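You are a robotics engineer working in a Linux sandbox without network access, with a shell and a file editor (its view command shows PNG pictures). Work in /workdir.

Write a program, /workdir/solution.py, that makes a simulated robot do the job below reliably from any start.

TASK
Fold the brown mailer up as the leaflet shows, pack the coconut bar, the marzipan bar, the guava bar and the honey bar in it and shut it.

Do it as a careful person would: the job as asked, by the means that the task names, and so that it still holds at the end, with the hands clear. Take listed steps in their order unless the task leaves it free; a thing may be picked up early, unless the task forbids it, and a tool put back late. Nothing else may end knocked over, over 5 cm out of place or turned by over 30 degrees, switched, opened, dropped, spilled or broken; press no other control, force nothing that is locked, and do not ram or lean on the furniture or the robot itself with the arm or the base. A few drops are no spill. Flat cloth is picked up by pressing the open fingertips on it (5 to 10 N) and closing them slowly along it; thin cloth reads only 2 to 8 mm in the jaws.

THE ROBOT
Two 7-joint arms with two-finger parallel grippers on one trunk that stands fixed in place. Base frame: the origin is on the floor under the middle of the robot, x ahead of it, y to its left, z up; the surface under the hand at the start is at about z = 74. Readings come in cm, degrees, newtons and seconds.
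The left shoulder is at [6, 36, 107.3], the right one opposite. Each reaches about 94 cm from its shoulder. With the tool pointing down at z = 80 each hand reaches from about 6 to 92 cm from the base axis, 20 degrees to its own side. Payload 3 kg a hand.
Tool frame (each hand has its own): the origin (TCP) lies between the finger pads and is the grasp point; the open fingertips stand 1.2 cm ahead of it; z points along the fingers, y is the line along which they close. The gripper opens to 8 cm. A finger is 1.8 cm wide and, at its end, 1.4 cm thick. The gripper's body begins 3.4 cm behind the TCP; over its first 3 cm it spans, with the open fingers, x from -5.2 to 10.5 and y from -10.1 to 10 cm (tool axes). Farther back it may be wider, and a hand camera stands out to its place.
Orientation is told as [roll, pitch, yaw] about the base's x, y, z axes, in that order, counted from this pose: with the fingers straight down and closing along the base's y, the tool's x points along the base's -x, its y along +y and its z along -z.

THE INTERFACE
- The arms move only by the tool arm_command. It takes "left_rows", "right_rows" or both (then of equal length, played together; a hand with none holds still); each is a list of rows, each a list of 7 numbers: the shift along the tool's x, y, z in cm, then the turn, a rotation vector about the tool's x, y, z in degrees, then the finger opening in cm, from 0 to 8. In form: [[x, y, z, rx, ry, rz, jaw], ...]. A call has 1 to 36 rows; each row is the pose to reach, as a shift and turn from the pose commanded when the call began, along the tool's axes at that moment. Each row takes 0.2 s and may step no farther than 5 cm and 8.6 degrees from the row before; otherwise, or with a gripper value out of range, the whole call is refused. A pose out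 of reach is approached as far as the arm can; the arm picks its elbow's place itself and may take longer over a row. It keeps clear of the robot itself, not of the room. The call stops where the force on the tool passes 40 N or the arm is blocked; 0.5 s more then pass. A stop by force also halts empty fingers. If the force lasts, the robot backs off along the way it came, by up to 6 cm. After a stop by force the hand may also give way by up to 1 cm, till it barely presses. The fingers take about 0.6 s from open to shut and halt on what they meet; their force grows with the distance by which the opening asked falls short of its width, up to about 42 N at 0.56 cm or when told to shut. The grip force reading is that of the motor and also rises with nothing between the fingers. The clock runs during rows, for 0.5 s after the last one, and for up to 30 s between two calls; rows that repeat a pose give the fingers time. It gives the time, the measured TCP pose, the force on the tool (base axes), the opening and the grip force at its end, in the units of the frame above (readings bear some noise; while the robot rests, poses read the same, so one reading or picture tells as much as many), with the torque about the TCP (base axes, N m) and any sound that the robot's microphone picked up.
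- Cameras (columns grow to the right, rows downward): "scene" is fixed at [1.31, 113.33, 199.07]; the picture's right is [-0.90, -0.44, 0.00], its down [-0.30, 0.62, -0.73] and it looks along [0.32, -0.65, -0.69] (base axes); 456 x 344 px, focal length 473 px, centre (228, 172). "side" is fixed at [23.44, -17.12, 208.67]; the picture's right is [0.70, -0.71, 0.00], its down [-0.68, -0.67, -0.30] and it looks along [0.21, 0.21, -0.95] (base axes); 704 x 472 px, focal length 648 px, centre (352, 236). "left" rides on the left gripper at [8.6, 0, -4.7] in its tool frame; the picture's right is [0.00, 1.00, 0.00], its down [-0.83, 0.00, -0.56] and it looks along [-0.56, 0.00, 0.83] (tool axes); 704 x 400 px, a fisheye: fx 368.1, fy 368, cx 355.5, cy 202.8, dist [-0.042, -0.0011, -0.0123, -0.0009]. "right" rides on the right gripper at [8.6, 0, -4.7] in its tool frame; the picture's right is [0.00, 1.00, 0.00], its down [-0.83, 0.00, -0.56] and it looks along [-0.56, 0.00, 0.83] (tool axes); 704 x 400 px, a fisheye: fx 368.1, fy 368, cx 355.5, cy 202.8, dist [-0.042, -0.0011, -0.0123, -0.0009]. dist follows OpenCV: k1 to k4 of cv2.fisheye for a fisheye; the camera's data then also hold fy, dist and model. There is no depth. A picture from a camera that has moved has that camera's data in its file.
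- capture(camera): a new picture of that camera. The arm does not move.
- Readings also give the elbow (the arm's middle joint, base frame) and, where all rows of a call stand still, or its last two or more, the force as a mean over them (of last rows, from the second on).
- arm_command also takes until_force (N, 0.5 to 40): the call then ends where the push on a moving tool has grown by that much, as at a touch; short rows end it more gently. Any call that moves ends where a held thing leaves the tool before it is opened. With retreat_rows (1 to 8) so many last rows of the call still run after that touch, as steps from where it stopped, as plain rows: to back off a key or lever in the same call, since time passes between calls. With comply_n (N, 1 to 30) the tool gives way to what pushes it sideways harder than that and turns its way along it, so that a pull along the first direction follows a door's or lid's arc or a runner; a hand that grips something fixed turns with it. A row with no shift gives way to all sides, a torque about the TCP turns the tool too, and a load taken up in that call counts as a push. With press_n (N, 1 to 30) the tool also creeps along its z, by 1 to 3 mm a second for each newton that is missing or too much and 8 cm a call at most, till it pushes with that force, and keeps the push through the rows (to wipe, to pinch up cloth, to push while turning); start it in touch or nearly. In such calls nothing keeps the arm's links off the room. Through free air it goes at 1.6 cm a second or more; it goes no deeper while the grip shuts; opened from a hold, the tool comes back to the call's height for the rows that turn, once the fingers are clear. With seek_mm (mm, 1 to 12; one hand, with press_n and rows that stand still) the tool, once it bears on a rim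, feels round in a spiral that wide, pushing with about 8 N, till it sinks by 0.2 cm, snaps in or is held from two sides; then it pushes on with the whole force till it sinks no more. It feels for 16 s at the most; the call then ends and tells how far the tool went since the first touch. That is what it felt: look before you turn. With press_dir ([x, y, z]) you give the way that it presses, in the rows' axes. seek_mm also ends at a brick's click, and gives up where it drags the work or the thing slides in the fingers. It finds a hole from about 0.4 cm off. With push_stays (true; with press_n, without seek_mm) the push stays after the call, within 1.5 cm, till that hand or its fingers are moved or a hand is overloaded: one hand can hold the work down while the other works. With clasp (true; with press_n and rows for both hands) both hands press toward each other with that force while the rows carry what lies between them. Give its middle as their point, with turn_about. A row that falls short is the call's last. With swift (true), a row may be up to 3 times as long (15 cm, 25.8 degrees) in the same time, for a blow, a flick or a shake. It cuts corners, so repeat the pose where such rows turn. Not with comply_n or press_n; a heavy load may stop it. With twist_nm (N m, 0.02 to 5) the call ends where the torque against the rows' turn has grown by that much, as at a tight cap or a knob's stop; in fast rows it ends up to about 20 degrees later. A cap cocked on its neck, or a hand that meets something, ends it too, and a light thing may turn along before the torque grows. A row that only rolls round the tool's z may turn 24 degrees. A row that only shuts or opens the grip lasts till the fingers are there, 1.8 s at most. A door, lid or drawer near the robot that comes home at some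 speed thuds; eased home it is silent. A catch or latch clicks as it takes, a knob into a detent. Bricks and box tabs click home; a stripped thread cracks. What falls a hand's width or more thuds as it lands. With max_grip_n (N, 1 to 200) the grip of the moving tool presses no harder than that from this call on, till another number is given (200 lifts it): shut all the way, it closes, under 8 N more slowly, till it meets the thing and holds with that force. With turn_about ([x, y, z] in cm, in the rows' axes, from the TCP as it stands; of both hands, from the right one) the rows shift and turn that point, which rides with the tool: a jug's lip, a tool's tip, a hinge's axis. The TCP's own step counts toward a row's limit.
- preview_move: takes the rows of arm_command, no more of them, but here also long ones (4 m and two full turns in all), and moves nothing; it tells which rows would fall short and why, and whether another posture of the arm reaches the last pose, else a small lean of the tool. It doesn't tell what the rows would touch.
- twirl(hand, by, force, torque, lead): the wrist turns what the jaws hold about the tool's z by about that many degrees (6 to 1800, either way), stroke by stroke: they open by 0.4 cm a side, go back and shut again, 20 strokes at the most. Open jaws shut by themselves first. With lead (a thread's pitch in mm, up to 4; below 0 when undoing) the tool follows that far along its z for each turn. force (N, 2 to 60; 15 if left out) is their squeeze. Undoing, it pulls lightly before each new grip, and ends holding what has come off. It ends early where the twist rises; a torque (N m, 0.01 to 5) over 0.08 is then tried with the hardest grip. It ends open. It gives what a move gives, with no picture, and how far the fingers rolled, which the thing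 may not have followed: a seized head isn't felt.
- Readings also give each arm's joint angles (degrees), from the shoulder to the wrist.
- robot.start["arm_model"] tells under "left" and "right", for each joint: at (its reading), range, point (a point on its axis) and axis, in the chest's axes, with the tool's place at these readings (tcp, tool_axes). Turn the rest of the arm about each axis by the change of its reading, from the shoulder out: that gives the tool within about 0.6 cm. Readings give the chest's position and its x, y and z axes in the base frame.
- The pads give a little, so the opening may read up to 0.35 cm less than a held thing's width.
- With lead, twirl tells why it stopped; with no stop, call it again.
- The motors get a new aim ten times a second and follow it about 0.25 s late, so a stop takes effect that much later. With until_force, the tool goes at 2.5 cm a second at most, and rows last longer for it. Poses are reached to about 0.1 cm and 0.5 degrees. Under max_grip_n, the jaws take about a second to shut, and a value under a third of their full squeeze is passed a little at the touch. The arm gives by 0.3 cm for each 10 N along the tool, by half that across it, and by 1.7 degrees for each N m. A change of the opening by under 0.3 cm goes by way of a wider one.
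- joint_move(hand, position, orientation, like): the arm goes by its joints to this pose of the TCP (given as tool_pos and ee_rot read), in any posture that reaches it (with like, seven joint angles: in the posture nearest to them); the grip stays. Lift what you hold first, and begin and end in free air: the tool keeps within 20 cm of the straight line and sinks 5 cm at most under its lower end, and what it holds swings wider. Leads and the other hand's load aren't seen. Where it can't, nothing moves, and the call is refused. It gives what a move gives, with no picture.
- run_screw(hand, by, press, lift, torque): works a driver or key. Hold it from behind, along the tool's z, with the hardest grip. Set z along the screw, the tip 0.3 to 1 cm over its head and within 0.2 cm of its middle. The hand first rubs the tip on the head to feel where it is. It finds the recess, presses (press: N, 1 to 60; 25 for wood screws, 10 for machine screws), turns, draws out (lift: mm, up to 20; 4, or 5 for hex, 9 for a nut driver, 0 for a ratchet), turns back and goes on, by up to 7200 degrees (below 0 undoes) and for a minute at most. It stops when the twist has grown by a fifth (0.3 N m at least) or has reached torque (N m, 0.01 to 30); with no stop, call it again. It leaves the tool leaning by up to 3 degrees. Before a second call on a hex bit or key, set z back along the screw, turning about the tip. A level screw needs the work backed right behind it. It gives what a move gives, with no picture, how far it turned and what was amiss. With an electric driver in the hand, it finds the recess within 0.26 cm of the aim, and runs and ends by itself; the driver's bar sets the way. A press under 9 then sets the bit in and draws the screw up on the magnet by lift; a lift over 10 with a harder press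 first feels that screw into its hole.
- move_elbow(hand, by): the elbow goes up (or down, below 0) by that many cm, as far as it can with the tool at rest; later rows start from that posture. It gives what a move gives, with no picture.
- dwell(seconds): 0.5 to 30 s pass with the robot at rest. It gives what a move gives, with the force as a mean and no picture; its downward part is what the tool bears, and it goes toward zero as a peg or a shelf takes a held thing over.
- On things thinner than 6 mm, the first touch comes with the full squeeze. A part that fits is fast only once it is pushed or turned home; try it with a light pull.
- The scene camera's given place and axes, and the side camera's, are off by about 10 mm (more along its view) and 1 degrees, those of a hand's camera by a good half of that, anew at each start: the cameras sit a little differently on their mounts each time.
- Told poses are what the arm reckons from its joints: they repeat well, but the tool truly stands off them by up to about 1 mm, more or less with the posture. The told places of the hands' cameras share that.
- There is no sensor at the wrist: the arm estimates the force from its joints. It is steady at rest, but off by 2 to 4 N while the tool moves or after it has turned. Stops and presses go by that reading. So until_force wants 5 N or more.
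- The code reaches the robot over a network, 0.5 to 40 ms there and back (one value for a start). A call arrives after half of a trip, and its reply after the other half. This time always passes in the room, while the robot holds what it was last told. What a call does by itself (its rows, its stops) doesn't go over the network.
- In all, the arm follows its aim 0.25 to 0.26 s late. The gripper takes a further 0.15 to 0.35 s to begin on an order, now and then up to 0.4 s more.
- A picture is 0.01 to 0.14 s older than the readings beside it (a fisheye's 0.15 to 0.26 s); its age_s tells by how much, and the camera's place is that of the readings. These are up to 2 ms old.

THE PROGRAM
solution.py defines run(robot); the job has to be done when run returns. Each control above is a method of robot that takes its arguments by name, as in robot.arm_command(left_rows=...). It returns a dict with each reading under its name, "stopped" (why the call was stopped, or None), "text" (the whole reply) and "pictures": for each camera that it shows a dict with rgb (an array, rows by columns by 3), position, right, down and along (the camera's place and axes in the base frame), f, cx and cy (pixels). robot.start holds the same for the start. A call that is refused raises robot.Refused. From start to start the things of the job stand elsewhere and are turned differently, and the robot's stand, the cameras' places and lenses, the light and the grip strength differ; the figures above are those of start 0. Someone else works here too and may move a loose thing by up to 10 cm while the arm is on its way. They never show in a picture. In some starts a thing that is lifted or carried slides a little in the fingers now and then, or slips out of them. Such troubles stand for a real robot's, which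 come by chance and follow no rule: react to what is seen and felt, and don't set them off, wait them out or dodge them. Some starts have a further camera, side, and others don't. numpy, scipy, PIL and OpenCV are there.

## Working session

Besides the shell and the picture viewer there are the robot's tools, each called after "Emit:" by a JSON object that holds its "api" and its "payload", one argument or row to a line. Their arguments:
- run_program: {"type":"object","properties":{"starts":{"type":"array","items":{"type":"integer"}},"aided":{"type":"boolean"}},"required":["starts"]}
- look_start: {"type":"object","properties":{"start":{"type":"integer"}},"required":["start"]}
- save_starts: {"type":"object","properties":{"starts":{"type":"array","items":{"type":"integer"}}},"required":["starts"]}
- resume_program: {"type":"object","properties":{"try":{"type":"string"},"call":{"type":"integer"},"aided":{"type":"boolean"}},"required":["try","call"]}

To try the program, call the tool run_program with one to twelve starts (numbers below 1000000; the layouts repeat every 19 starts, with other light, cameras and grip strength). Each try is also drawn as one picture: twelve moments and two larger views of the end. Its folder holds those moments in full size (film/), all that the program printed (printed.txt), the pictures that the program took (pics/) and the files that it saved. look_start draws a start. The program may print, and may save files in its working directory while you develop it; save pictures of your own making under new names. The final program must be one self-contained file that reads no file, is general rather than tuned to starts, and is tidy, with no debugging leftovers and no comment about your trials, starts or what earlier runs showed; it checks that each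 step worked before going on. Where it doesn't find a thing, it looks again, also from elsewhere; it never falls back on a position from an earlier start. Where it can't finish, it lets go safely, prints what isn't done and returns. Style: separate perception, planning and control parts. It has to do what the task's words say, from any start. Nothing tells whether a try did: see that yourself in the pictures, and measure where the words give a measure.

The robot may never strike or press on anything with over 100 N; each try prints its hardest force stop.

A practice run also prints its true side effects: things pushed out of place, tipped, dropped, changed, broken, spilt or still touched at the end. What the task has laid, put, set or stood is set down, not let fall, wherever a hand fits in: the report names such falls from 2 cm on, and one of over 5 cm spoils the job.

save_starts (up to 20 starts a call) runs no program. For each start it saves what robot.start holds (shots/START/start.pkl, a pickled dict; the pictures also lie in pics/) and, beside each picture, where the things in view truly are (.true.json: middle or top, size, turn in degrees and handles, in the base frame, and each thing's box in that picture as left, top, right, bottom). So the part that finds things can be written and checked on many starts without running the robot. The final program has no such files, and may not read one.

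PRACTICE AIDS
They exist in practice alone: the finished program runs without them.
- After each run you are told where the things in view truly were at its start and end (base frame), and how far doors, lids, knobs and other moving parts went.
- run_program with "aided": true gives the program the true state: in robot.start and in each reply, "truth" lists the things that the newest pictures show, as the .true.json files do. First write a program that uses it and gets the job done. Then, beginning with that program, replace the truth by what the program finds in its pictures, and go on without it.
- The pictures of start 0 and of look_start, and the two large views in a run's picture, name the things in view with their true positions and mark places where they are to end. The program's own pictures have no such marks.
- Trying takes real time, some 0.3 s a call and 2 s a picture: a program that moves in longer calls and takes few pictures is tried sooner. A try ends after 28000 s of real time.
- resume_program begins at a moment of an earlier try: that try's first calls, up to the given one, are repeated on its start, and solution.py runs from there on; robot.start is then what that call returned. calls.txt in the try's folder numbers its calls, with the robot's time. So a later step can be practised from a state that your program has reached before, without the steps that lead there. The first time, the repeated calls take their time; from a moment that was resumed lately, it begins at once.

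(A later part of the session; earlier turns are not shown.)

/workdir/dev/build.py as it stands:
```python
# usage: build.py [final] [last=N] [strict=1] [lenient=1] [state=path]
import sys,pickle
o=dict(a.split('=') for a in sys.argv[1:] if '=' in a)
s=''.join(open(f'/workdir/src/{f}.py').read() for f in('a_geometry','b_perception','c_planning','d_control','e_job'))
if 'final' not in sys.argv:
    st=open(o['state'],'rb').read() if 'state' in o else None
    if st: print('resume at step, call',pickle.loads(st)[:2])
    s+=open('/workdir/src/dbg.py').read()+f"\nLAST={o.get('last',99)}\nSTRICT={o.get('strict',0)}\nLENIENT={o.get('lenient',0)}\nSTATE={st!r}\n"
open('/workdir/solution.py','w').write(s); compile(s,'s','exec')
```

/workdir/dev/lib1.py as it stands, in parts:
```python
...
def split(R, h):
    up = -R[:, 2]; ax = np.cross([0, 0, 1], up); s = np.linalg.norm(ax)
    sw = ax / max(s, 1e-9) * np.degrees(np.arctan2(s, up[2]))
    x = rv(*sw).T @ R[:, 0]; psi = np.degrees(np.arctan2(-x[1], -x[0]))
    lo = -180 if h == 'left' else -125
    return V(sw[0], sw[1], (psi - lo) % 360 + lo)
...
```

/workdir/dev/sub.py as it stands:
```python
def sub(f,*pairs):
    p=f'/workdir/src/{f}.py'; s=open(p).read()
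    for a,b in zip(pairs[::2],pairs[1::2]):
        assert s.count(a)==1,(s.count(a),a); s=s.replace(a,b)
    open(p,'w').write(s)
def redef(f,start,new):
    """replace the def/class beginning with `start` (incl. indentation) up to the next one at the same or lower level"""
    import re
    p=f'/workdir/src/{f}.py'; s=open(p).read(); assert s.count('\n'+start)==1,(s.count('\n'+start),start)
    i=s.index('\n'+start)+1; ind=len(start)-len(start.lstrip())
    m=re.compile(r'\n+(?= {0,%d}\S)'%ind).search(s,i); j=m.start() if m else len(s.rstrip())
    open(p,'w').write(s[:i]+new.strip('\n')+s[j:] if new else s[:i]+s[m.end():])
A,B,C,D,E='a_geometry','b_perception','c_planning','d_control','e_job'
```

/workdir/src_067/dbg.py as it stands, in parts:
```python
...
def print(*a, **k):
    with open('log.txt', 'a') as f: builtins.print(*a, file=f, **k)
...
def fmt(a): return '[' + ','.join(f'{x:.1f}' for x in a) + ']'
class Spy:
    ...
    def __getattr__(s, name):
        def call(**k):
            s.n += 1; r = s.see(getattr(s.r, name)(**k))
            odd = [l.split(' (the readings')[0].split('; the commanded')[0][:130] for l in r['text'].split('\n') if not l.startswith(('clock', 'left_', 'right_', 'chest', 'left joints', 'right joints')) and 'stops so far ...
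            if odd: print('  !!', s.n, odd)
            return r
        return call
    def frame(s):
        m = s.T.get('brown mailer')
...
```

Emit:
{"api": "run_program", "payload": {
  "starts": [1008,1010,1011,1012,1013,1014,1015,1017,1021]
}}

```text
start 1008: the program ran to its end; ended at 900 s after 528 calls; force stops 0; side effects: none; picture: runs/068_start1008/film.png
truly, at the start (base frame, cm): brown mailer middle [59.7, -13.2, 74.1], turned -98.0 degrees; coconut bar middle [70.9, 8.3, 74.8], turned 97.0 degrees; brown mailer inside top [60.1, -13.2, 74.3], turned -98.0 degrees; marzipan bar middle [50.9, 5.7, 74.8], turned 156.0 degrees; guava bar middle [71.9, -39.1, 74.8], turned -56.0 degrees; honey bar middle [63.7, -56.6, 74.8], turned 81.0 degrees; brown mailer left inner wall middle [62.1, 4.4, 74.1], turned to 0.0 degrees (shut 90.0, open 0.0); brown mailer left wall top middle [61.7, 1.8, 74.1], turned to 0.0 degrees (shut 90.0, open 0.0); brown mailer left front ear middle [53.9, -0.6, 74.1], turned to -0.0 degrees (shut 90.0, open 0.0); brown mailer left outer wall middle [61.4, -1.0, 74.1], turned to -0.0 degrees (shut 90.0, open 0.0); brown mailer right front ear middle [50.7, -23.8, 74.1], turned to -0.0 degrees (shut 90.0, open 0.0); brown mailer right inner wall middle [57.2, -30.8, 74.1], turned to 0.0 degrees (shut 90.0, open 0.0); brown mailer right wall top middle [57.6, -28.1, 74.1], turned to 0.0 degrees (shut 90.0, open 0.0); brown mailer right outer wall middle [58.0, -25.4, 74.1], turned to -0.0 degrees (shut 90.0, open 0.0); brown mailer left back ear middle [68.7, -2.6, 74.1], turned to 0.0 degrees (shut 90.0, open 0.0); brown mailer front wall middle [52.2, -12.1, 74.1], turned to 0.0 degrees (shut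 90.0, open 0.0)
truly, at the end (base frame, cm): brown mailer middle [48.2, 1.1, 74.1], turned -87.0 degrees; coconut bar middle [46.9, 6.6, 75.1], turned -178.0 degrees; brown mailer inside top [48.6, 1.1, 74.3], turned -87.0 degrees; marzipan bar middle [46.9, 2.8, 75.1], turned -178.0 degrees; guava bar middle [47.8, -4.8, 75.1], turned -176.0 degrees; honey bar middle [47.0, -1.2, 75.1], turned 2.0 degrees; brown mailer left wall top middle [47.8, 10.6, 79.1], turned to 88.8 degrees (shut 90.0, open 0.0); brown mailer right wall top middle [48.6, -8.4, 79.0], turned to 91.2 degrees (shut 90.0, open 0.0); brown mailer left front ear middle [44.6, 10.5, 76.7], turned to 89.4 degrees (shut 90.0, open 0.0); brown mailer right front ear middle [45.4, -8.5, 76.7], turned to 89.4 degrees (shut 90.0, open 0.0); brown mailer right outer wall middle [48.6, -8.7, 76.6], turned to 89.4 degrees (shut 90.0, open 0.0); brown mailer left outer wall middle [47.7, 11.0, 76.6], turned to 89.4 degrees (shut 90.0, open 0.0); brown mailer left lid wing middle [48.0, 9.8, 77.1], turned to 92.1 degrees (shut 90.0, open 0.0); brown mailer right lid wing middle [48.7, -7.5, 77.1], turned to 93.2 degrees (shut 90.0, open 0.0); brown mailer left inner wall middle [47.8, 10.3, 76.7], turned to 90.4 degrees (shut 90.0, open 0.0); brown mailer right inner wall middle [48.6, -8.0, 76.7], turned to 87.9 degrees (shut 90.0, open 0.0)
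truly, parts that move: brown mailer left inner wall turns from 90 (shut) to 0 (open) degrees: 0 at the start, 0 to 108.6 on the way, 90.4 at the end; brown mailer left wall top turns from 90 (shut) to 0 (open) degrees: 0 at the start, -0.5 to 97.7 on the way, 88.8 at the end; brown mailer left front ear turns from 90 (shut) to 0 (open) degrees: -0 at the start, -0 to 164.9 on the way, 89.4 at the end; brown mailer left outer wall turns from 90 (shut) to 0 (open) degrees: -0 at the start, -0 to 90 on the way, 89.4 at the end; brown mailer right front ear turns from 90 (shut) to 0 (open) degrees: -0 at the start, -0 to 163.6 on the way, 89.4 at the end; brown mailer right inner wall turns from 90 (shut) to 0 (open) degrees: 0 at the start, 0 to 110.6 on the way, 87.9 at the end; brown mailer right wall top turns from 90 (shut) to 0 (open) degrees: 0 at the start, 0 to 98.4 on the way, 91.2 at the end; brown mailer right outer wall turns from 90 (shut) to 0 (open) degrees: -0 at the start, -0 to 90 on the way, 89.4 at the end
Could not pack the honey bar: not in sight: the bar of honey
Could not pack the honey bar: not in sight: the bar of honey
Could not pack the honey bar: the bar lies on the mailer's base
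Could not pack the honey bar: not in sight: the bar of honey
Done: the four bars are in the shut mailer.

start 1010: the program ran to its end; ended at 854 s after 449 calls; force stops 0; side effects: none; picture: runs/068_start1010/film.png
truly, at the start (base frame, cm): brown mailer middle [57.6, -8.7, 74.1], turned -105.0 degrees; coconut bar middle [52.0, 15.3, 74.8], turned -114.0 degrees; brown mailer inside top [58.0, -8.8, 74.3], turned -105.0 degrees; marzipan bar middle [60.6, 18.6, 74.8], turned -159.0 degrees; guava bar middle [61.2, -35.2, 74.8], turned -37.0 degrees; honey bar middle [74.5, -35.2, 74.8], turned 25.0 degrees; brown mailer left inner wall middle [62.3, 8.5, 74.1], turned to 0.0 degrees (shut 90.0, open 0.0); brown mailer left wall top middle [61.6, 5.9, 74.1], turned to 0.0 degrees (shut 90.0, open 0.0); brown mailer left front ear middle [53.5, 4.6, 74.1], turned to -0.0 degrees (shut 90.0, open 0.0); brown mailer right inner wall middle [52.8, -25.8, 74.1], turned to 0.0 degrees (shut 90.0, open 0.0); brown mailer left outer wall middle [60.9, 3.2, 74.1], turned to -0.0 degrees (shut 90.0, open 0.0); brown mailer right wall top middle [53.6, -23.2, 74.1], turned to 0.0 degrees (shut 90.0, open 0.0); brown mailer right back ear middle [61.6, -22.0, 74.1], turned to 0.0 degrees (shut 90.0, open 0.0); brown mailer right outer wall middle [54.3, -20.5, 74.1], turned to -0.0 degrees (shut 90.0, open 0.0); brown mailer left back ear middle [67.9, 0.6, 74.1], turned to 0.0 degrees (shut 90.0, open 0.0); brown mailer right lid wing middle [69.4, -22.8, 74.1], turned to 0.0 degrees (shut 90.0, open 0.0)
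truly, at the end (base frame, cm): brown mailer middle [54.4, 0.3, 74.1], turned -93.0 degrees; coconut bar middle [53.8, 5.9, 75.1], turned -3.0 degrees; brown mailer inside top [54.8, 0.2, 74.3], turned -93.0 degrees; marzipan bar middle [53.7, 2.2, 75.1], turned 177.0 degrees; guava bar middle [53.3, -5.4, 75.1], turned 3.0 degrees; honey bar middle [53.4, -1.7, 75.1], turned -3.0 degrees; brown mailer right wall top middle [53.9, -9.3, 79.1], turned to 89.2 degrees (shut 90.0, open 0.0); brown mailer left wall top middle [54.9, 9.8, 79.1], turned to 89.5 degrees (shut 90.0, open 0.0); brown mailer right front ear middle [50.7, -9.1, 76.7], turned to 89.3 degrees (shut 90.0, open 0.0); brown mailer left front ear middle [51.7, 9.9, 76.7], turned to 89.3 degrees (shut 90.0, open 0.0); brown mailer right outer wall middle [53.9, -9.6, 76.6], turned to 89.4 degrees (shut 90.0, open 0.0); brown mailer left outer wall middle [54.9, 10.1, 76.6], turned to 89.4 degrees (shut 90.0, open 0.0); brown mailer right inner wall middle [53.9, -8.9, 76.7], turned to 89.9 degrees (shut 90.0, open 0.0); brown mailer right lid wing middle [54.3, -8.3, 77.1], turned to 93.3 degrees (shut 90.0, open 0.0); brown mailer left inner wall middle [54.9, 9.4, 76.7], turned to 89.7 degrees (shut 90.0, open 0.0); brown mailer left lid wing middle [55.2, 8.6, 77.1], turned to 100.8 degrees (shut 90.0, open 0.0)
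truly, parts that move: brown mailer left inner wall turns from 90 (shut) to 0 (open) degrees: 0 at the start, 0 to 110.3 on the way, 89.7 at the end; brown mailer left wall top turns from 90 (shut) to 0 (open) degrees: 0 at the start, -0.4 to 97.5 on the way, 89.5 at the end; brown mailer left front ear turns from 90 (shut) to 0 (open) degrees: -0 at the start, -0 to 165.8 on the way, 89.3 at the end; brown mailer right inner wall turns from 90 (shut) to 0 (open) degrees: 0 at the start, 0 to 109.2 on the way, 89.9 at the end; brown mailer left outer wall turns from 90 (shut) to 0 (open) degrees: -0 at the start, -0.1 to 90.5 on the way, 89.4 at the end; brown mailer right wall top turns from 90 (shut) to 0 (open) degrees: 0 at the start, 0 to 98.1 on the way, 89.2 at the end; brown mailer right back ear turns from 90 (shut) to 0 (open) degrees: 0 at the start, -1.4 to 154.2 on the way, 89.4 at the end; brown mailer right outer wall turns from 90 (shut) to 0 (open) degrees: -0 at the start, -0 to 90.4 on the way, 89.4 at the end
Could not pack the guava bar: the hand cannot get at the bar
Could not pack the guava bar: the hand cannot get at the bar
Done: the four bars are in the shut mailer.

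start 1011: the program ran to its end; ended at 748 s after 427 calls; force stops 3, the hardest at 40 N; side effects: none; picture: runs/068_start1011/film.png
truly, at the start (base frame, cm): brown mailer middle [49.1, 5.4, 74.1], turned 109.0 degrees; coconut bar middle [46.3, 37.9, 74.8], turned -159.0 degrees; brown mailer inside top [48.7, 5.3, 74.3], turned 109.0 degrees; marzipan bar middle [56.1, 35.6, 74.8], turned -8.0 degrees; guava bar middle [61.3, -23.9, 74.8], turned 163.0 degrees; honey bar middle [41.5, -31.4, 74.8], turned -162.0 degrees; brown mailer right front ear middle [52.3, 19.0, 74.1], turned to -0.0 degrees (shut 90.0, open 0.0); brown mailer right inner wall middle [43.2, 22.2, 74.1], turned to 0.0 degrees (shut 90.0, open 0.0); brown mailer right wall top middle [44.1, 19.7, 74.1], turned to 0.0 degrees (shut 90.0, open 0.0); brown mailer right outer wall middle [45.0, 17.1, 74.1], turned to -0.0 degrees (shut 90.0, open 0.0); brown mailer front wall middle [56.3, 8.0, 74.1], turned to 0.0 degrees (shut 90.0, open 0.0); brown mailer left inner wall middle [55.0, -11.3, 74.1], turned to -0.0 degrees (shut 90.0, open 0.0); brown mailer left wall top middle [54.1, -8.8, 74.1], turned to -0.0 degrees (shut 90.0, open 0.0); brown mailer right back ear middle [38.2, 14.0, 74.1], turned to 0.0 degrees (shut 90.0, open 0.0); brown mailer left back ear middle [45.9, -8.1, 74.1], turned to 0.0 degrees (shut 90.0, open 0.0); brown mailer left outer wall middle [53.2, -6.2, 74.1], turned to -0.0 degrees (shut 90.0, open 0.0)
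truly, at the end (base frame, cm): brown mailer middle [46.0, 0.0, 74.1], turned -88.0 degrees; coconut bar middle [44.8, 5.6, 75.1], turned -178.0 degrees; brown mailer inside top [46.4, 0.0, 74.3], turned -88.0 degrees; marzipan bar middle [45.2, 1.8, 75.1], turned 2.0 degrees; guava bar middle [45.3, -5.7, 75.1], turned -178.0 degrees; honey bar middle [45.0, -1.9, 75.1], turned -178.0 degrees; brown mailer right wall top middle [46.4, -9.5, 79.1], turned to 90.1 degrees (shut 90.0, open 0.0); brown mailer left wall top middle [45.7, 9.5, 79.1], turned to 89.9 degrees (shut 90.0, open 0.0); brown mailer right front ear middle [43.2, -9.6, 76.7], turned to 89.4 degrees (shut 90.0, open 0.0); brown mailer left front ear middle [42.5, 9.4, 76.7], turned to 89.4 degrees (shut 90.0, open 0.0); brown mailer right outer wall middle [46.4, -9.8, 76.6], turned to 89.4 degrees (shut 90.0, open 0.0); brown mailer left outer wall middle [45.7, 9.9, 76.6], turned to 89.4 degrees (shut 90.0, open 0.0); brown mailer right lid wing middle [46.5, -8.6, 77.1], turned to 93.4 degrees (shut 90.0, open 0.0); brown mailer right inner wall middle [46.4, -9.1, 76.7], turned to 89.0 degrees (shut 90.0, open 0.0); brown mailer left lid wing middle [45.9, 8.6, 77.1], turned to 93.2 degrees (shut 90.0, open 0.0); brown mailer left inner wall middle [45.7, 9.1, 76.7], turned to 89.3 degrees (shut 90.0, open 0.0)
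truly, parts that move: brown mailer right front ear turns from 90 (shut) to 0 (open) degrees: -0 at the start, -0 to 163.2 on the way, 89.4 at the end; brown mailer right inner wall turns from 90 (shut) to 0 (open) degrees: 0 at the start, 0 to 110.4 on the way, 89 at the end; brown mailer right wall top turns from 90 (shut) to 0 (open) degrees: 0 at the start, 0 to 98.6 on the way, 90.1 at the end; brown mailer right outer wall turns from 90 (shut) to 0 (open) degrees: -0 at the start, -0 to 90.2 on the way, 89.4 at the end; brown mailer front wall turns from 90 (shut) to 0 (open) degrees: 0 at the start, 0 to 100.2 on the way, 83.7 at the end; brown mailer left inner wall turns from 90 (shut) to 0 (open) degrees: -0 at the start, -0 to 99.5 on the way, 89.3 at the end; brown mailer left wall top turns from 90 (shut) to 0 (open) degrees: -0 at the start, -0.5 to 95.7 on the way, 89.9 at the end; brown mailer right back ear turns from 90 (shut) to 0 (open) degrees: 0 at the start, -1.4 to 156.2 on the way, 89.4 at the end
Done: the four bars are in the shut mailer.

start 1012: the program ran to its end; ended at 744 s after 389 calls; force stops 3, the hardest at 40 N; side effects: none; picture: runs/068_start1012/film.png
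truly, at the start (base frame, cm): brown mailer middle [65.9, 6.4, 74.1], turned -174.0 degrees; coconut bar middle [56.0, 33.3, 74.8], turned 46.0 degrees; brown mailer inside top [66.0, 6.0, 74.3], turned -174.0 degrees; marzipan bar middle [64.3, 23.5, 74.8], turned 21.0 degrees; guava bar middle [52.6, -34.8, 74.8], turned 80.0 degrees; honey bar middle [61.7, -39.2, 74.8], turned -24.0 degrees; brown mailer right lid wing middle [57.0, -9.7, 74.1], turned to 0.0 degrees (shut 90.0, open 0.0); brown mailer tuck flap middle [68.1, -15.6, 74.1], turned to -0.0 degrees (shut 90.0, open 0.0); brown mailer lid middle [67.4, -8.6, 74.1], turned to -0.0 degrees (shut 90.0, open 0.0); brown mailer right back ear middle [55.0, -2.2, 74.1], turned to 0.0 degrees (shut 90.0, open 0.0); brown mailer front wall middle [65.2, 13.9, 74.1], turned to 0.0 degrees (shut 90.0, open 0.0); brown mailer right front ear middle [53.5, 12.7, 74.1], turned to -0.0 degrees (shut 90.0, open 0.0); brown mailer left front ear middle [76.8, 15.0, 74.1], turned to -0.0 degrees (shut 90.0, open 0.0); brown mailer back wall middle [66.7, -1.2, 74.1], turned to -0.0 degrees (shut 90.0, open 0.0); brown mailer right wall top middle [50.9, 4.9, 74.1], turned to 0.0 degrees (shut 90.0, open 0.0); brown mailer right inner wall middle [48.2, 4.7, 74.1], turned to 0.0 degrees (shut 90.0, open 0.0)
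truly, at the end (base frame, cm): brown mailer middle [47.9, -0.4, 74.1], turned -93.0 degrees; coconut bar middle [47.4, 5.3, 75.1], turned -3.0 degrees; brown mailer inside top [48.3, -0.4, 74.3], turned -93.0 degrees; marzipan bar middle [46.9, 1.4, 75.1], turned -3.0 degrees; guava bar middle [47.2, -6.2, 75.1], turned -3.0 degrees; honey bar middle [47.0, -2.4, 75.1], turned -4.0 degrees; brown mailer left wall top middle [48.4, 9.1, 79.1], turned to 90.4 degrees (shut 90.0, open 0.0); brown mailer right wall top middle [47.4, -9.9, 79.1], turned to 90.0 degrees (shut 90.0, open 0.0); brown mailer left front ear middle [45.2, 9.3, 76.7], turned to 89.4 degrees (shut 90.0, open 0.0); brown mailer right front ear middle [44.2, -9.7, 76.7], turned to 89.4 degrees (shut 90.0, open 0.0); brown mailer left outer wall middle [48.4, 9.4, 76.6], turned to 89.4 degrees (shut 90.0, open 0.0); brown mailer right outer wall middle [47.3, -10.3, 76.6], turned to 89.4 degrees (shut 90.0, open 0.0); brown mailer left inner wall middle [48.4, 8.7, 76.7], turned to 88.7 degrees (shut 90.0, open 0.0); brown mailer left lid wing middle [48.5, 7.9, 77.1], turned to 100.7 degrees (shut 90.0, open 0.0); brown mailer right lid wing middle [47.5, -9.0, 77.1], turned to 93.3 degrees (shut 90.0, open 0.0); brown mailer right inner wall middle [47.4, -9.5, 76.7], turned to 89.2 degrees (shut 90.0, open 0.0)
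truly, parts that move: brown mailer right lid wing turns from 90 (shut) to 0 (open) degrees: 0 at the start, 0 to 172 on the way, 93.3 at the end; brown mailer tuck flap turns from 90 (shut) to 0 (open) degrees: -0 at the start, -0 to 98.6 on the way, 86.3 at the end; brown mailer lid turns from 90 (shut) to 0 (open) degrees: -0 at the start, -0.4 to 92.7 on the way, 92.7 at the end; brown mailer right back ear turns from 90 (shut) to 0 (open) degrees: 0 at the start, -1.4 to 154.6 on the way, 89.4 at the end; brown mailer front wall turns from 90 (shut) to 0 (open) degrees: 0 at the start, 0 to 102 on the way, 83.7 at the end; brown mailer right front ear turns from 90 (shut) to 0 (open) degrees: -0 at the start, -0 to 164.8 on the way, 89.4 at the end; brown mailer left front ear turns from 90 (shut) to 0 (open) degrees: -0 at the start, -0 to 164.2 on the way, 89.4 at the end; brown mailer back wall turns from 90 (shut) to 0 (open) degrees: -0 at the start, -0.1 to 90.1 on the way, 89.9 at the end
Done: the four bars are in the shut mailer.

start 1013: the program ran to its end; ended at 695 s after 363 calls; force stops 0; side effects: none; picture: runs/068_start1013/film.png
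truly, at the start (base frame, cm): brown mailer middle [45.6, -0.2, 74.1], turned -73.0 degrees; coconut bar middle [50.8, 27.6, 74.8], turned -127.0 degrees; brown mailer inside top [45.9, -0.1, 74.3], turned -73.0 degrees; marzipan bar middle [60.8, 32.0, 74.8], turned -99.0 degrees; guava bar middle [42.4, -32.3, 74.8], turned -128.0 degrees; honey bar middle [69.5, -11.4, 74.8], turned -112.0 degrees; brown mailer right inner wall middle [50.6, -17.3, 74.1], turned to 0.0 degrees (shut 90.0, open 0.0); brown mailer right wall top middle [49.9, -14.7, 74.1], turned to 0.0 degrees (shut 90.0, open 0.0); brown mailer right back ear middle [56.0, -9.3, 74.1], turned to 0.0 degrees (shut 90.0, open 0.0); brown mailer right outer wall middle [49.1, -12.0, 74.1], turned to -0.0 degrees (shut 90.0, open 0.0); brown mailer right lid wing middle [63.1, -5.9, 74.1], turned to 0.0 degrees (shut 90.0, open 0.0); brown mailer left lid wing middle [57.1, 14.1, 74.1], turned to 0.0 degrees (shut 90.0, open 0.0); brown mailer right front ear middle [41.7, -13.6, 74.1], turned to -0.0 degrees (shut 90.0, open 0.0); brown mailer left back ear middle [49.4, 13.1, 74.1], turned to 0.0 degrees (shut 90.0, open 0.0); brown mailer left inner wall middle [40.5, 16.8, 74.1], turned to 0.0 degrees (shut 90.0, open 0.0); brown mailer left wall top middle [41.3, 14.2, 74.1], turned to 0.0 degrees (shut 90.0, open 0.0)
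truly, at the end (base frame, cm): brown mailer middle [46.3, 0.2, 74.1], turned -92.0 degrees; coconut bar middle [45.4, 5.6, 75.1], turned -2.0 degrees; brown mailer inside top [46.7, 0.1, 74.3], turned -92.0 degrees; marzipan bar middle [45.1, 1.8, 75.1], turned -2.0 degrees; guava bar middle [45.1, -5.6, 75.1], turned 179.0 degrees; honey bar middle [45.1, -1.9, 75.1], turned 177.0 degrees; brown mailer right wall top middle [46.0, -9.4, 79.1], turned to 89.6 degrees (shut 90.0, open 0.0); brown mailer left wall top middle [46.6, 9.7, 79.1], turned to 89.7 degrees (shut 90.0, open 0.0); brown mailer right front ear middle [42.8, -9.2, 76.7], turned to 89.4 degrees (shut 90.0, open 0.0); brown mailer left front ear middle [43.4, 9.8, 76.7], turned to 89.4 degrees (shut 90.0, open 0.0); brown mailer right outer wall middle [46.0, -9.7, 76.6], turned to 89.4 degrees (shut 90.0, open 0.0); brown mailer left outer wall middle [46.6, 10.0, 76.6], turned to 89.4 degrees (shut 90.0, open 0.0); brown mailer right lid wing middle [46.2, -8.4, 77.1], turned to 94.5 degrees (shut 90.0, open 0.0); brown mailer right inner wall middle [46.0, -9.0, 76.7], turned to 89.5 degrees (shut 90.0, open 0.0); brown mailer left lid wing middle [46.7, 8.7, 77.1], turned to 93.8 degrees (shut 90.0, open 0.0); brown mailer left inner wall middle [46.6, 9.3, 76.7], turned to 89.4 degrees (shut 90.0, open 0.0)
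truly, parts that move: brown mailer right inner wall turns from 90 (shut) to 0 (open) degrees: 0 at the start, 0 to 110.2 on the way, 89.5 at the end; brown mailer right wall top turns from 90 (shut) to 0 (open) degrees: 0 at the start, 0 to 97.8 on the way, 89.6 at the end; brown mailer right back ear turns from 90 (shut) to 0 (open) degrees: 0 at the start, -1.4 to 152.2 on the way, 89.4 at the end; brown mailer right outer wall turns from 90 (shut) to 0 (open) degrees: -0 at the start, -0 to 90.5 on the way, 89.4 at the end; brown mailer right lid wing turns from 90 (shut) to 0 (open) degrees: 0 at the start, 0 to 172 on the way, 94.5 at the end; brown mailer left lid wing turns from 90 (shut) to 0 (open) degrees: 0 at the start, 0 to 172 on the way, 93.8 at the end; brown mailer right front ear turns from 90 (shut) to 0 (open) degrees: -0 at the start, -0 to 163.2 on the way, 89.4 at the end; brown mailer left back ear turns from 90 (shut) to 0 (open) degrees: 0 at the start, -2.8 to 155.3 on the way, 89.4 at the end
The guava bar slipped from the fingers.
Could not pack the guava bar: the bar is not in the box
Done: the four bars are in the shut mailer.

start 1014: the program ran to its end; ended at 740 s after 396 calls; force stops 0; side effects: none; picture: runs/068_start1014/film.png
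truly, at the start (base frame, cm): brown mailer middle [66.9, 3.1, 74.1], turned 146.0 degrees; coconut bar middle [60.8, 23.6, 74.8], turned -45.0 degrees; brown mailer inside top [66.6, 2.8, 74.3], turned 146.0 degrees; marzipan bar middle [49.0, 26.3, 74.8], turned 176.0 degrees; guava bar middle [55.6, -30.9, 74.8], turned -156.0 degrees; honey bar middle [68.7, -31.0, 74.8], turned -139.0 degrees; brown mailer tuck flap middle [54.4, -15.1, 74.1], turned to -0.0 degrees (shut 90.0, open 0.0); brown mailer lid middle [58.4, -9.3, 74.1], turned to -0.0 degrees (shut 90.0, open 0.0); brown mailer left lid wing middle [66.9, -15.3, 74.1], turned to 0.0 degrees (shut 90.0, open 0.0); brown mailer right inner wall middle [52.2, 13.2, 74.1], turned to 0.0 degrees (shut 90.0, open 0.0); brown mailer right front ear middle [61.4, 15.9, 74.1], turned to -0.0 degrees (shut 90.0, open 0.0); brown mailer right lid wing middle [49.7, -3.5, 74.1], turned to 0.0 degrees (shut 90.0, open 0.0); brown mailer right wall top middle [54.4, 11.6, 74.1], turned to 0.0 degrees (shut 90.0, open 0.0); brown mailer right outer wall middle [56.7, 10.1, 74.1], turned to -0.0 degrees (shut 90.0, open 0.0); brown mailer back wall middle [62.6, -3.2, 74.1], turned to -0.0 degrees (shut 90.0, open 0.0); brown mailer left back ear middle [72.3, -9.7, 74.1], turned to 0.0 degrees (shut 90.0, open 0.0)
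truly, at the end (base frame, cm): brown mailer middle [47.4, 0.1, 74.1], turned -91.0 degrees; coconut bar middle [46.5, 5.7, 75.1], turned -2.0 degrees; brown mailer inside top [47.8, 0.1, 74.3], turned -91.0 degrees; marzipan bar middle [46.4, 1.6, 75.1], turned 179.0 degrees; honey bar middle [46.5, -2.0, 75.1], turned 179.0 degrees; brown mailer left wall top middle [47.5, 9.6, 79.1], turned to 88.7 degrees (shut 90.0, open 0.0); brown mailer right wall top middle [47.2, -9.5, 79.1], turned to 89.8 degrees (shut 90.0, open 0.0); brown mailer left front ear middle [44.3, 9.6, 76.7], turned to 89.4 degrees (shut 90.0, open 0.0); brown mailer right front ear middle [44.0, -9.4, 76.7], turned to 89.3 degrees (shut 90.0, open 0.0); brown mailer left outer wall middle [47.5, 9.9, 76.6], turned to 89.4 degrees (shut 90.0, open 0.0); brown mailer right outer wall middle [47.2, -9.8, 76.6], turned to 89.4 degrees (shut 90.0, open 0.0); brown mailer left inner wall middle [47.5, 9.2, 76.7], turned to 90.4 degrees (shut 90.0, open 0.0); brown mailer left lid wing middle [47.8, 8.7, 77.1], turned to 93.2 degrees (shut 90.0, open 0.0); brown mailer right inner wall middle [47.2, -9.1, 76.7], turned to 89.4 degrees (shut 90.0, open 0.0); brown mailer right lid wing middle [47.5, -8.5, 77.1], turned to 93.3 degrees (shut 90.0, open 0.0); brown mailer left back ear middle [50.5, 9.5, 76.5], turned to 89.4 degrees (shut 90.0, open 0.0)
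truly, parts that move: brown mailer tuck flap turns from 90 (shut) to 0 (open) degrees: -0 at the start, -0 to 98.4 on the way, 84.3 at the end; brown mailer lid turns from 90 (shut) to 0 (open) degrees: -0 at the start, -0.6 to 94.5 on the way, 94.5 at the end; brown mailer left lid wing turns from 90 (shut) to 0 (open) degrees: 0 at the start, 0 to 172 on the way, 93.2 at the end; brown mailer right inner wall turns from 90 (shut) to 0 (open) degrees: 0 at the start, 0 to 109.7 on the way, 89.4 at the end; brown mailer right front ear turns from 90 (shut) to 0 (open) degrees: -0 at the start, -0 to 165.5 on the way, 89.3 at the end; brown mailer right lid wing turns from 90 (shut) to 0 (open) degrees: 0 at the start, 0 to 172 on the way, 93.3 at the end; brown mailer right wall top turns from 90 (shut) to 0 (open) degrees: 0 at the start, 0 to 98.4 on the way, 89.8 at the end; brown mailer right outer wall turns from 90 (shut) to 0 (open) degrees: -0 at the start, -0 to 90.2 on the way, 89.4 at the end
Could not shut the lid: the lid does not go all the way down
Done: the four bars are in the shut mailer.

start 1015: the program ran to its end; ended at 758 s after 390 calls; force stops 1, the hardest at 40 N; side effects: none; picture: runs/068_start1015/film.png
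truly, at the start (base frame, cm): brown mailer middle [46.1, -14.5, 74.1], turned -105.0 degrees; coconut bar middle [52.9, 11.8, 74.8], turned 46.0 degrees; brown mailer inside top [46.5, -14.6, 74.3], turned -105.0 degrees; marzipan bar middle [43.4, 19.9, 74.8], turned -6.0 degrees; guava bar middle [61.6, -41.0, 74.8], turned -107.0 degrees; honey bar middle [37.1, -41.1, 74.8], turned -90.0 degrees; brown mailer right inner wall middle [41.4, -31.6, 74.1], turned to 0.0 degrees (shut 90.0, open 0.0); brown mailer right wall top middle [42.1, -29.0, 74.1], turned to 0.0 degrees (shut 90.0, open 0.0); brown mailer right outer wall middle [42.8, -26.3, 74.1], turned to -0.0 degrees (shut 90.0, open 0.0); brown mailer right back ear middle [50.2, -27.7, 74.1], turned to 0.0 degrees (shut 90.0, open 0.0); brown mailer right front ear middle [35.8, -23.8, 74.1], turned to -0.0 degrees (shut 90.0, open 0.0); brown mailer left inner wall middle [50.8, 2.7, 74.1], turned to 0.0 degrees (shut 90.0, open 0.0); brown mailer left wall top middle [50.1, 0.1, 74.1], turned to 0.0 degrees (shut 90.0, open 0.0); brown mailer right lid wing middle [57.9, -28.6, 74.1], turned to 0.0 degrees (shut 90.0, open 0.0); brown mailer left outer wall middle [49.3, -2.6, 74.1], turned to -0.0 degrees (shut 90.0, open 0.0); brown mailer left front ear middle [42.0, -1.2, 74.1], turned to -0.0 degrees (shut 90.0, open 0.0)
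truly, at the end (base frame, cm): brown mailer middle [46.4, 0.1, 74.1], turned -87.0 degrees; coconut bar middle [45.2, 5.6, 75.1], turned -176.0 degrees; brown mailer inside top [46.8, 0.1, 74.3], turned -87.0 degrees; marzipan bar middle [45.4, 1.8, 75.1], turned 4.0 degrees; guava bar middle [45.8, -5.8, 75.1], turned -178.0 degrees; brown mailer right wall top middle [46.9, -9.4, 79.0], turned to 92.2 degrees (shut 90.0, open 0.0); brown mailer left wall top middle [45.9, 9.6, 79.1], turned to 89.3 degrees (shut 90.0, open 0.0); brown mailer left front ear middle [42.7, 9.4, 76.7], turned to 89.4 degrees (shut 90.0, open 0.0); brown mailer right front ear middle [43.7, -9.6, 76.7], turned to 89.4 degrees (shut 90.0, open 0.0); brown mailer right outer wall middle [46.9, -9.8, 76.6], turned to 89.4 degrees (shut 90.0, open 0.0); brown mailer left outer wall middle [45.9, 9.9, 76.6], turned to 89.4 degrees (shut 90.0, open 0.0); brown mailer right lid wing middle [47.0, -8.5, 77.1], turned to 93.1 degrees (shut 90.0, open 0.0); brown mailer left lid wing middle [46.2, 8.7, 77.1], turned to 92.3 degrees (shut 90.0, open 0.0); brown mailer left inner wall middle [45.9, 9.2, 76.7], turned to 89.8 degrees (shut 90.0, open 0.0); brown mailer right inner wall middle [46.8, -9.0, 76.7], turned to 86.9 degrees (shut 90.0, open 0.0); brown mailer left back ear middle [48.9, 9.7, 76.5], turned to 89.4 degrees (shut 90.0, open 0.0)
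truly, parts that move: brown mailer right inner wall turns from 90 (shut) to 0 (open) degrees: 0 at the start, 0 to 110.5 on the way, 86.9 at the end; brown mailer right wall top turns from 90 (shut) to 0 (open) degrees: 0 at the start, 0 to 98.5 on the way, 92.2 at the end; brown mailer right outer wall turns from 90 (shut) to 0 (open) degrees: -0 at the start, -0 to 90.4 on the way, 89.4 at the end; brown mailer right back ear turns from 90 (shut) to 0 (open) degrees: 0 at the start, -1.4 to 155.5 on the way, 89.4 at the end; brown mailer right front ear turns from 90 (shut) to 0 (open) degrees: -0 at the start, -0 to 160.4 on the way, 89.4 at the end; brown mailer left inner wall turns from 90 (shut) to 0 (open) degrees: 0 at the start, 0 to 100.8 on the way, 89.8 at the end; brown mailer left wall top turns from 90 (shut) to 0 (open) degrees: 0 at the start, -0.6 to 97.9 on the way, 89.3 at the end; brown mailer right lid wing turns from 90 (shut) to 0 (open) degrees: 0 at the start, 0 to 172 on the way, 93.1 at the end
Could not put the marzipan bar aside: the bar slipped from the fingers
Could not put the coconut bar aside: the bar slipped from the fingers
Done: the four bars are in the shut mailer.

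start 1017: the program ran to its end; ended at 228 s after 155 calls; force stops 3, the hardest at 40 N; side effects: none; picture: runs/068_start1017/film.png
truly, at the start (base frame, cm): brown mailer middle [57.2, 4.3, 74.1], turned 108.0 degrees; coconut bar middle [49.8, 42.6, 74.8], turned 175.0 degrees; brown mailer inside top [56.8, 4.2, 74.3], turned 108.0 degrees; marzipan bar middle [38.1, 21.3, 74.8], turned -152.0 degrees; guava bar middle [46.7, -21.7, 74.8], turned -134.0 degrees; honey bar middle [46.1, -34.7, 74.8], turned 118.0 degrees; brown mailer left back ear middle [53.7, -9.1, 74.1], turned to 0.0 degrees (shut 90.0, open 0.0); brown mailer left inner wall middle [62.6, -12.6, 74.1], turned to 0.0 degrees (shut 90.0, open 0.0); brown mailer left lid wing middle [46.0, -10.3, 74.1], turned to 0.0 degrees (shut 90.0, open 0.0); brown mailer left wall top middle [61.8, -10.1, 74.1], turned to 0.0 degrees (shut 90.0, open 0.0); brown mailer right inner wall middle [51.8, 21.3, 74.1], turned to 0.0 degrees (shut 90.0, open 0.0); brown mailer right wall top middle [52.6, 18.7, 74.1], turned to 0.0 degrees (shut 90.0, open 0.0); brown mailer left outer wall middle [61.0, -7.4, 74.1], turned to -0.0 degrees (shut 90.0, open 0.0); brown mailer right outer wall middle [53.4, 16.0, 74.1], turned to -0.0 degrees (shut 90.0, open 0.0); brown mailer right back ear middle [46.5, 13.2, 74.1], turned to 0.0 degrees (shut 90.0, open 0.0); brown mailer right front ear middle [60.7, 17.7, 74.1], turned to -0.0 degrees (shut 90.0, open 0.0)
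truly, at the end (base frame, cm): brown mailer middle [37.6, -1.0, 74.1], turned -90.0 degrees; coconut bar middle [49.8, 42.6, 74.8], turned 175.0 degrees; brown mailer inside top [38.0, -1.0, 74.3], turned -90.0 degrees; marzipan bar middle [40.2, 33.1, 74.8], turned -180.0 degrees; guava bar middle [56.1, -32.9, 74.8], turned 180.0 degrees; honey bar middle [46.1, -34.7, 74.8], turned 118.0 degrees; brown mailer left wall top middle [37.7, 14.1, 74.2], turned to 0.9 degrees (shut 90.0, open 0.0); brown mailer left outer wall middle [37.7, 11.3, 74.1], turned to 0.0 degrees (shut 90.0, open 0.0); brown mailer left inner wall middle [37.7, 16.8, 74.2], turned to -0.0 degrees (shut 90.0, open 0.0); brown mailer left back ear middle [45.1, 10.7, 74.2], turned to 0.4 degrees (shut 90.0, open 0.0); brown mailer left front ear middle [30.2, 10.7, 74.2], turned to 0.2 degrees (shut 90.0, open 0.0); brown mailer left lid wing middle [52.8, 9.4, 74.2], turned to 0.5 degrees (shut 90.0, open 0.0); brown mailer right front ear middle [30.1, -12.7, 74.2], turned to 1.1 degrees (shut 90.0, open 0.0); brown mailer right wall top middle [37.6, -16.1, 74.2], turned to 0.9 degrees (shut 90.0, open 0.0); brown mailer right inner wall middle [37.6, -18.8, 74.2], turned to -0.0 degrees (shut 90.0, open 0.0); brown mailer right outer wall middle [37.6, -13.3, 74.1], turned to -0.0 degrees (shut 90.0, open 0.0)
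truly, parts that move: brown mailer left back ear turns from 90 (shut) to 0 (open) degrees: 0 at the start, 0 to 0.4 on the way, 0.4 at the end; brown mailer left inner wall turns from 90 (shut) to 0 (open) degrees: 0 at the start, 0 to 0 on the way, -0 at the end; brown mailer left lid wing turns from 90 (shut) to 0 (open) degrees: 0 at the start, 0 to 0.5 on the way, 0.5 at the end; brown mailer left wall top turns from 90 (shut) to 0 (open) degrees: 0 at the start, 0 to 0.9 on the way, 0.9 at the end; brown mailer right inner wall turns from 90 (shut) to 0 (open) degrees: 0 at the start, 0 to 0 on the way, -0 at the end; brown mailer right wall top turns from 90 (shut) to 0 (open) degrees: 0 at the start, 0 to 1.4 on the way, 0.9 at the end; brown mailer left outer wall turns from 90 (shut) to 0 (open) degrees: -0 at the start, -0 to 0.1 on the way, 0 at the end; brown mailer right outer wall turns from 90 (shut) to 0 (open) degrees: -0 at the start, -0 to 0.2 on the way, -0 at the end
Could not crease the front wall: the left hand could not reach its place
Could not back off all the way: the left hand could not reach its place
Could not crease the front wall: the left hand could not reach its place
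Could not back off all the way: the right hand could not reach its place
Could not back off all the way: the left hand could not reach its place
Could not crease the front wall: the left hand could not reach its place
Could not back off all the way: the right hand could not reach its place
Could not back off all the way: the left hand could not reach its place
Could not crease the front wall: the left hand could not reach its place
Could not back off all the way: the right hand could not reach its place
Could not back off all the way: the left hand could not reach its place
Could not crease the front wall: the left hand could not reach its place
Could not back off all the way: the right hand could not reach its place
Could not back off all the way: the left hand could not reach its place
Could not crease the front wall: the left hand could not reach its place
Could not back off all the way: the right hand could not reach its place
Could not back off all the way: the left hand could not reach its place
Not done: crease the front wall; crease the back wall; raise the back wall; fold the ears on the right; raise the flap on the right; fold the ears on the left; raise the flap on the left; lock the right wall; lock the left wall; pack the coconut bar; pack the marzipan bar; pack the guava bar; pack the honey bar; fold the tuck flap; fold the right wing; fold the left wing; shut the lid

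start 1021: the program ran to its end; ended at 759 s after 417 calls; force stops 2, the hardest at 40 N; side effects: none; picture: runs/068_start1021/film.png
truly, at the start (base frame, cm): brown mailer middle [56.4, -19.1, 74.1], turned 45.0 degrees; coconut bar middle [52.0, 12.1, 74.8], turned 111.0 degrees; brown mailer inside top [56.1, -18.9, 74.3], turned 45.0 degrees; marzipan bar middle [68.5, 8.8, 74.8], turned -145.0 degrees; guava bar middle [57.1, -51.2, 74.8], turned -175.0 degrees; honey bar middle [77.8, -46.9, 74.8], turned 58.0 degrees; brown mailer right back ear middle [59.4, -5.6, 74.1], turned to 0.0 degrees (shut 90.0, open 0.0); brown mailer right lid wing middle [53.1, -1.0, 74.1], turned to 0.0 degrees (shut 90.0, open 0.0); brown mailer left inner wall middle [43.8, -31.7, 74.1], turned to 0.0 degrees (shut 90.0, open 0.0); brown mailer left wall top middle [45.7, -29.8, 74.1], turned to 0.0 degrees (shut 90.0, open 0.0); brown mailer left front ear middle [53.4, -32.7, 74.1], turned to -0.0 degrees (shut 90.0, open 0.0); brown mailer left outer wall middle [47.7, -27.8, 74.1], turned to -0.0 degrees (shut 90.0, open 0.0); brown mailer right wall top middle [67.1, -8.5, 74.1], turned to -0.0 degrees (shut 90.0, open 0.0); brown mailer right inner wall middle [69.0, -6.6, 74.1], turned to 0.0 degrees (shut 90.0, open 0.0); brown mailer right outer wall middle [65.1, -10.4, 74.1], turned to -0.0 degrees (shut 90.0, open 0.0); brown mailer left back ear middle [42.8, -22.1, 74.1], turned to 0.0 degrees (shut 90.0, open 0.0)
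truly, at the end (base frame, cm): brown mailer middle [48.0, -0.7, 74.1], turned -95.0 degrees; guava bar middle [46.8, -6.4, 75.1], turned 175.0 degrees; honey bar middle [46.8, -2.5, 75.1], turned -5.0 degrees; brown mailer right wall top middle [47.1, -10.2, 79.1], turned to 89.7 degrees (shut 90.0, open 0.0); brown mailer left wall top middle [48.8, 8.8, 79.1], turned to 89.4 degrees (shut 90.0, open 0.0); brown mailer right front ear middle [43.9, -9.9, 76.7], turned to 89.3 degrees (shut 90.0, open 0.0); brown mailer left front ear middle [45.6, 9.1, 76.7], turned to 89.4 degrees (shut 90.0, open 0.0); brown mailer right outer wall middle [47.0, -10.5, 76.6], turned to 89.4 degrees (shut 90.0, open 0.0); brown mailer left outer wall middle [48.9, 9.1, 76.6], turned to 89.4 degrees (shut 90.0, open 0.0); brown mailer right lid wing middle [47.4, -9.3, 77.1], turned to 93.5 degrees (shut 90.0, open 0.0); brown mailer right inner wall middle [47.1, -9.8, 76.7], turned to 89.5 degrees (shut 90.0, open 0.0); brown mailer left inner wall middle [48.8, 8.4, 76.7], turned to 89.7 degrees (shut 90.0, open 0.0); brown mailer left lid wing middle [49.0, 7.8, 77.1], turned to 94.1 degrees (shut 90.0, open 0.0); brown mailer right back ear middle [50.0, -10.4, 76.5], turned to 89.4 degrees (shut 90.0, open 0.0); brown mailer left back ear middle [51.8, 8.5, 76.5], turned to 89.4 degrees (shut 90.0, open 0.0); brown mailer lid middle [48.2, -0.7, 78.8], turned to 93.8 degrees (shut 90.0, open 0.0)
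truly, parts that move: brown mailer right back ear turns from 90 (shut) to 0 (open) degrees: 0 at the start, -1.4 to 158 on the way, 89.4 at the end; brown mailer right lid wing turns from 90 (shut) to 0 (open) degrees: 0 at the start, 0 to 172 on the way, 93.5 at the end; brown mailer left inner wall turns from 90 (shut) to 0 (open) degrees: 0 at the start, 0 to 108.4 on the way, 89.7 at the end; brown mailer left wall top turns from 90 (shut) to 0 (open) degrees: 0 at the start, -0.5 to 97.1 on the way, 89.4 at the end; brown mailer left front ear turns from 90 (shut) to 0 (open) degrees: -0 at the start, -0 to 166.9 on the way, 89.4 at the end; brown mailer left outer wall turns from 90 (shut) to 0 (open) degrees: -0 at the start, -0 to 90.5 on the way, 89.4 at the end; brown mailer right wall top turns from 90 (shut) to 0 (open) degrees: -0 at the start, -0 to 98.6 on the way, 89.7 at the end; brown mailer right inner wall turns from 90 (shut) to 0 (open) degrees: 0 at the start, 0 to 108.6 on the way, 89.5 at the end
Done: the four bars are in the shut mailer.
```

```bash
cd /workdir && ls runs/068_start1017 runs/068_start1017/film; sed -n 100,155p runs/068_start1017/calls.txt | cut -c1-260
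```

```text
runs/068_start1017:
calls.txt
film
film.png
pics
printed.txt
solution.py

runs/068_start1017/film:
00_0s.png
01_21s.png
02_40s.png
03_52s.png
04_69s.png
05_86s.png
06_105s.png
07_126s.png
08_152s.png
09_170s.png
10_201s.png
11_228s.png
100 151.6 s arm_command
101 152.7 s arm_command
102 155.0 s arm_command
103 156.4 s joint_move
104 157.5 s joint_move
105 157.5 s capture
106 157.6 s capture
107 160.5 s arm_command
108 160.5 s capture
109 160.6 s capture
110 162.1 s arm_command
111 163.7 s arm_command
112 169.8 s arm_command
113 170.9 s arm_command
114 173.2 s arm_command
115 174.6 s joint_move
116 175.8 s joint_move
117 175.8 s capture
118 175.9 s capture
119 179.0 s arm_command
120 179.0 s capture
121 179.1 s capture
122 180.7 s arm_command
123 182.2 s arm_command
124 189.2 s arm_command
125 190.3 s arm_command
126 192.6 s arm_command
127 194.1 s joint_move
128 194.2 s capture
129 194.2 s capture
130 197.2 s arm_command
131 197.2 s capture
132 197.2 s capture
133 198.8 s arm_command
134 200.5 s arm_command
135 205.8 s arm_command
136 207.1 s arm_command
137 208.5 s arm_command
138 210.2 s arm_command
139 213.6 s arm_command
140 214.3 s arm_command
141 215.6 s arm_command
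142 217.1 s arm_command
143 217.8 s arm_command
144 218.5 s arm_command
145 219.4 s arm_command
146 220.2 s arm_command
147 220.9 s arm_command
148 221.8 s arm_command
149 222.5 s arm_command
150 223.4 s arm_command
151 224.3 s arm_command
152 225.0 s arm_command
153 225.9 s arm_command
154 226.9 s arm_command
155 227.6 s arm_command
```

View /workdir/runs/068_start1017/film.png

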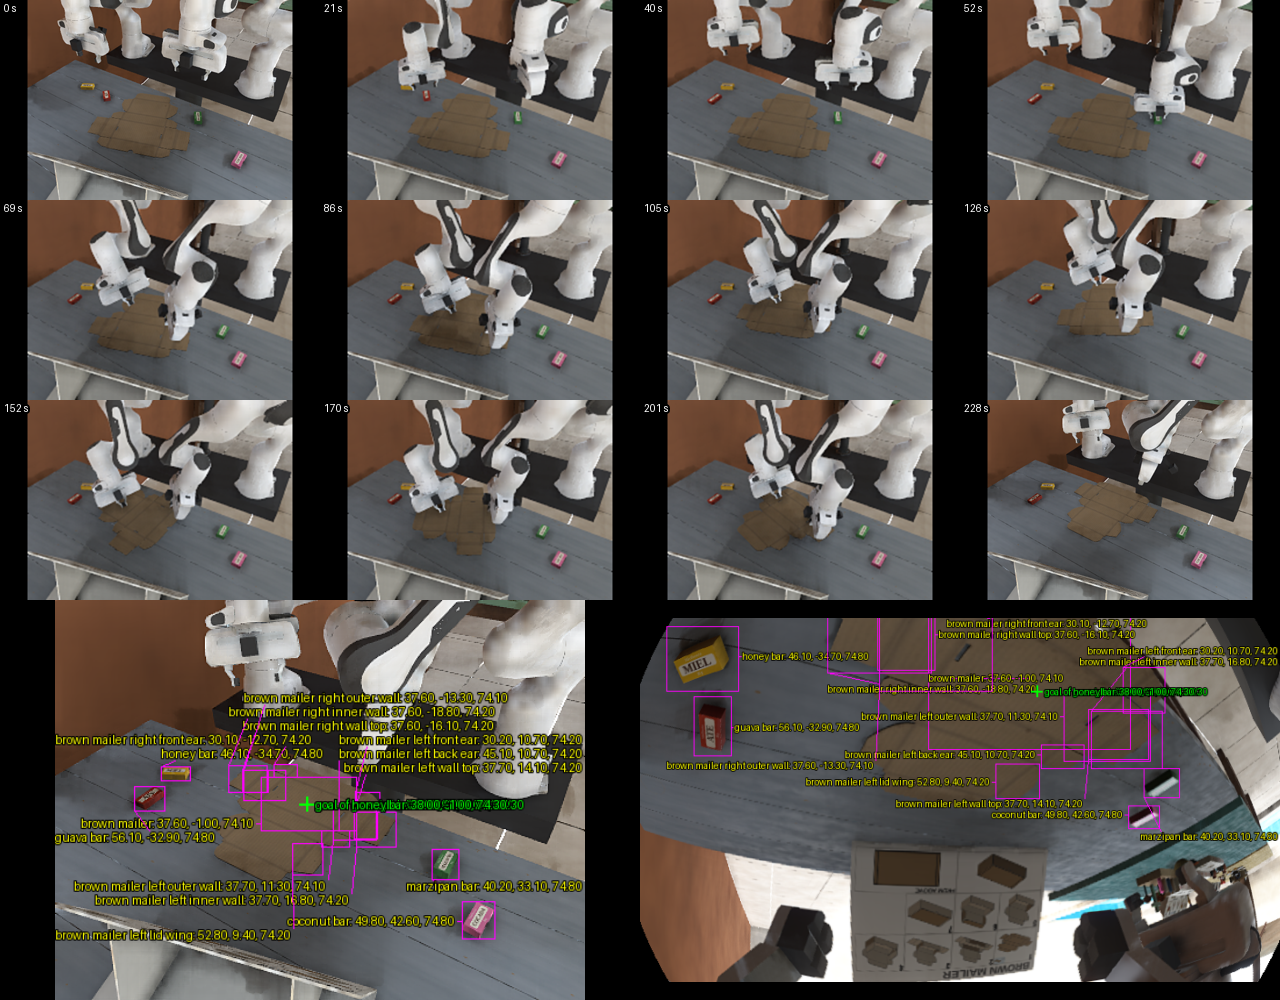

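```bash
cd /workdir && cp solution.py dev/final_068.py && python3 - <<'E'
exec(open('dev/sub.py').read())
sub('dbg',"""            if odd: print('  !!', s.n, odd)
""","""            if odd: print('  !!', s.n, odd)
            with open('joints.txt', 'a') as f: builtins.print(s.n, name, *[h + fmt(r[h + '_tool_pos']) + fmt(r[h + '_ee_rot']) + fmt(r[h + '_joint angles']) for h in ('left', 'right')], [l for l in r['text'].split('\\n') if 'short' in l], file=f)
""")
E
python3 dev/build.py last=2
```

```text
(no output)
```

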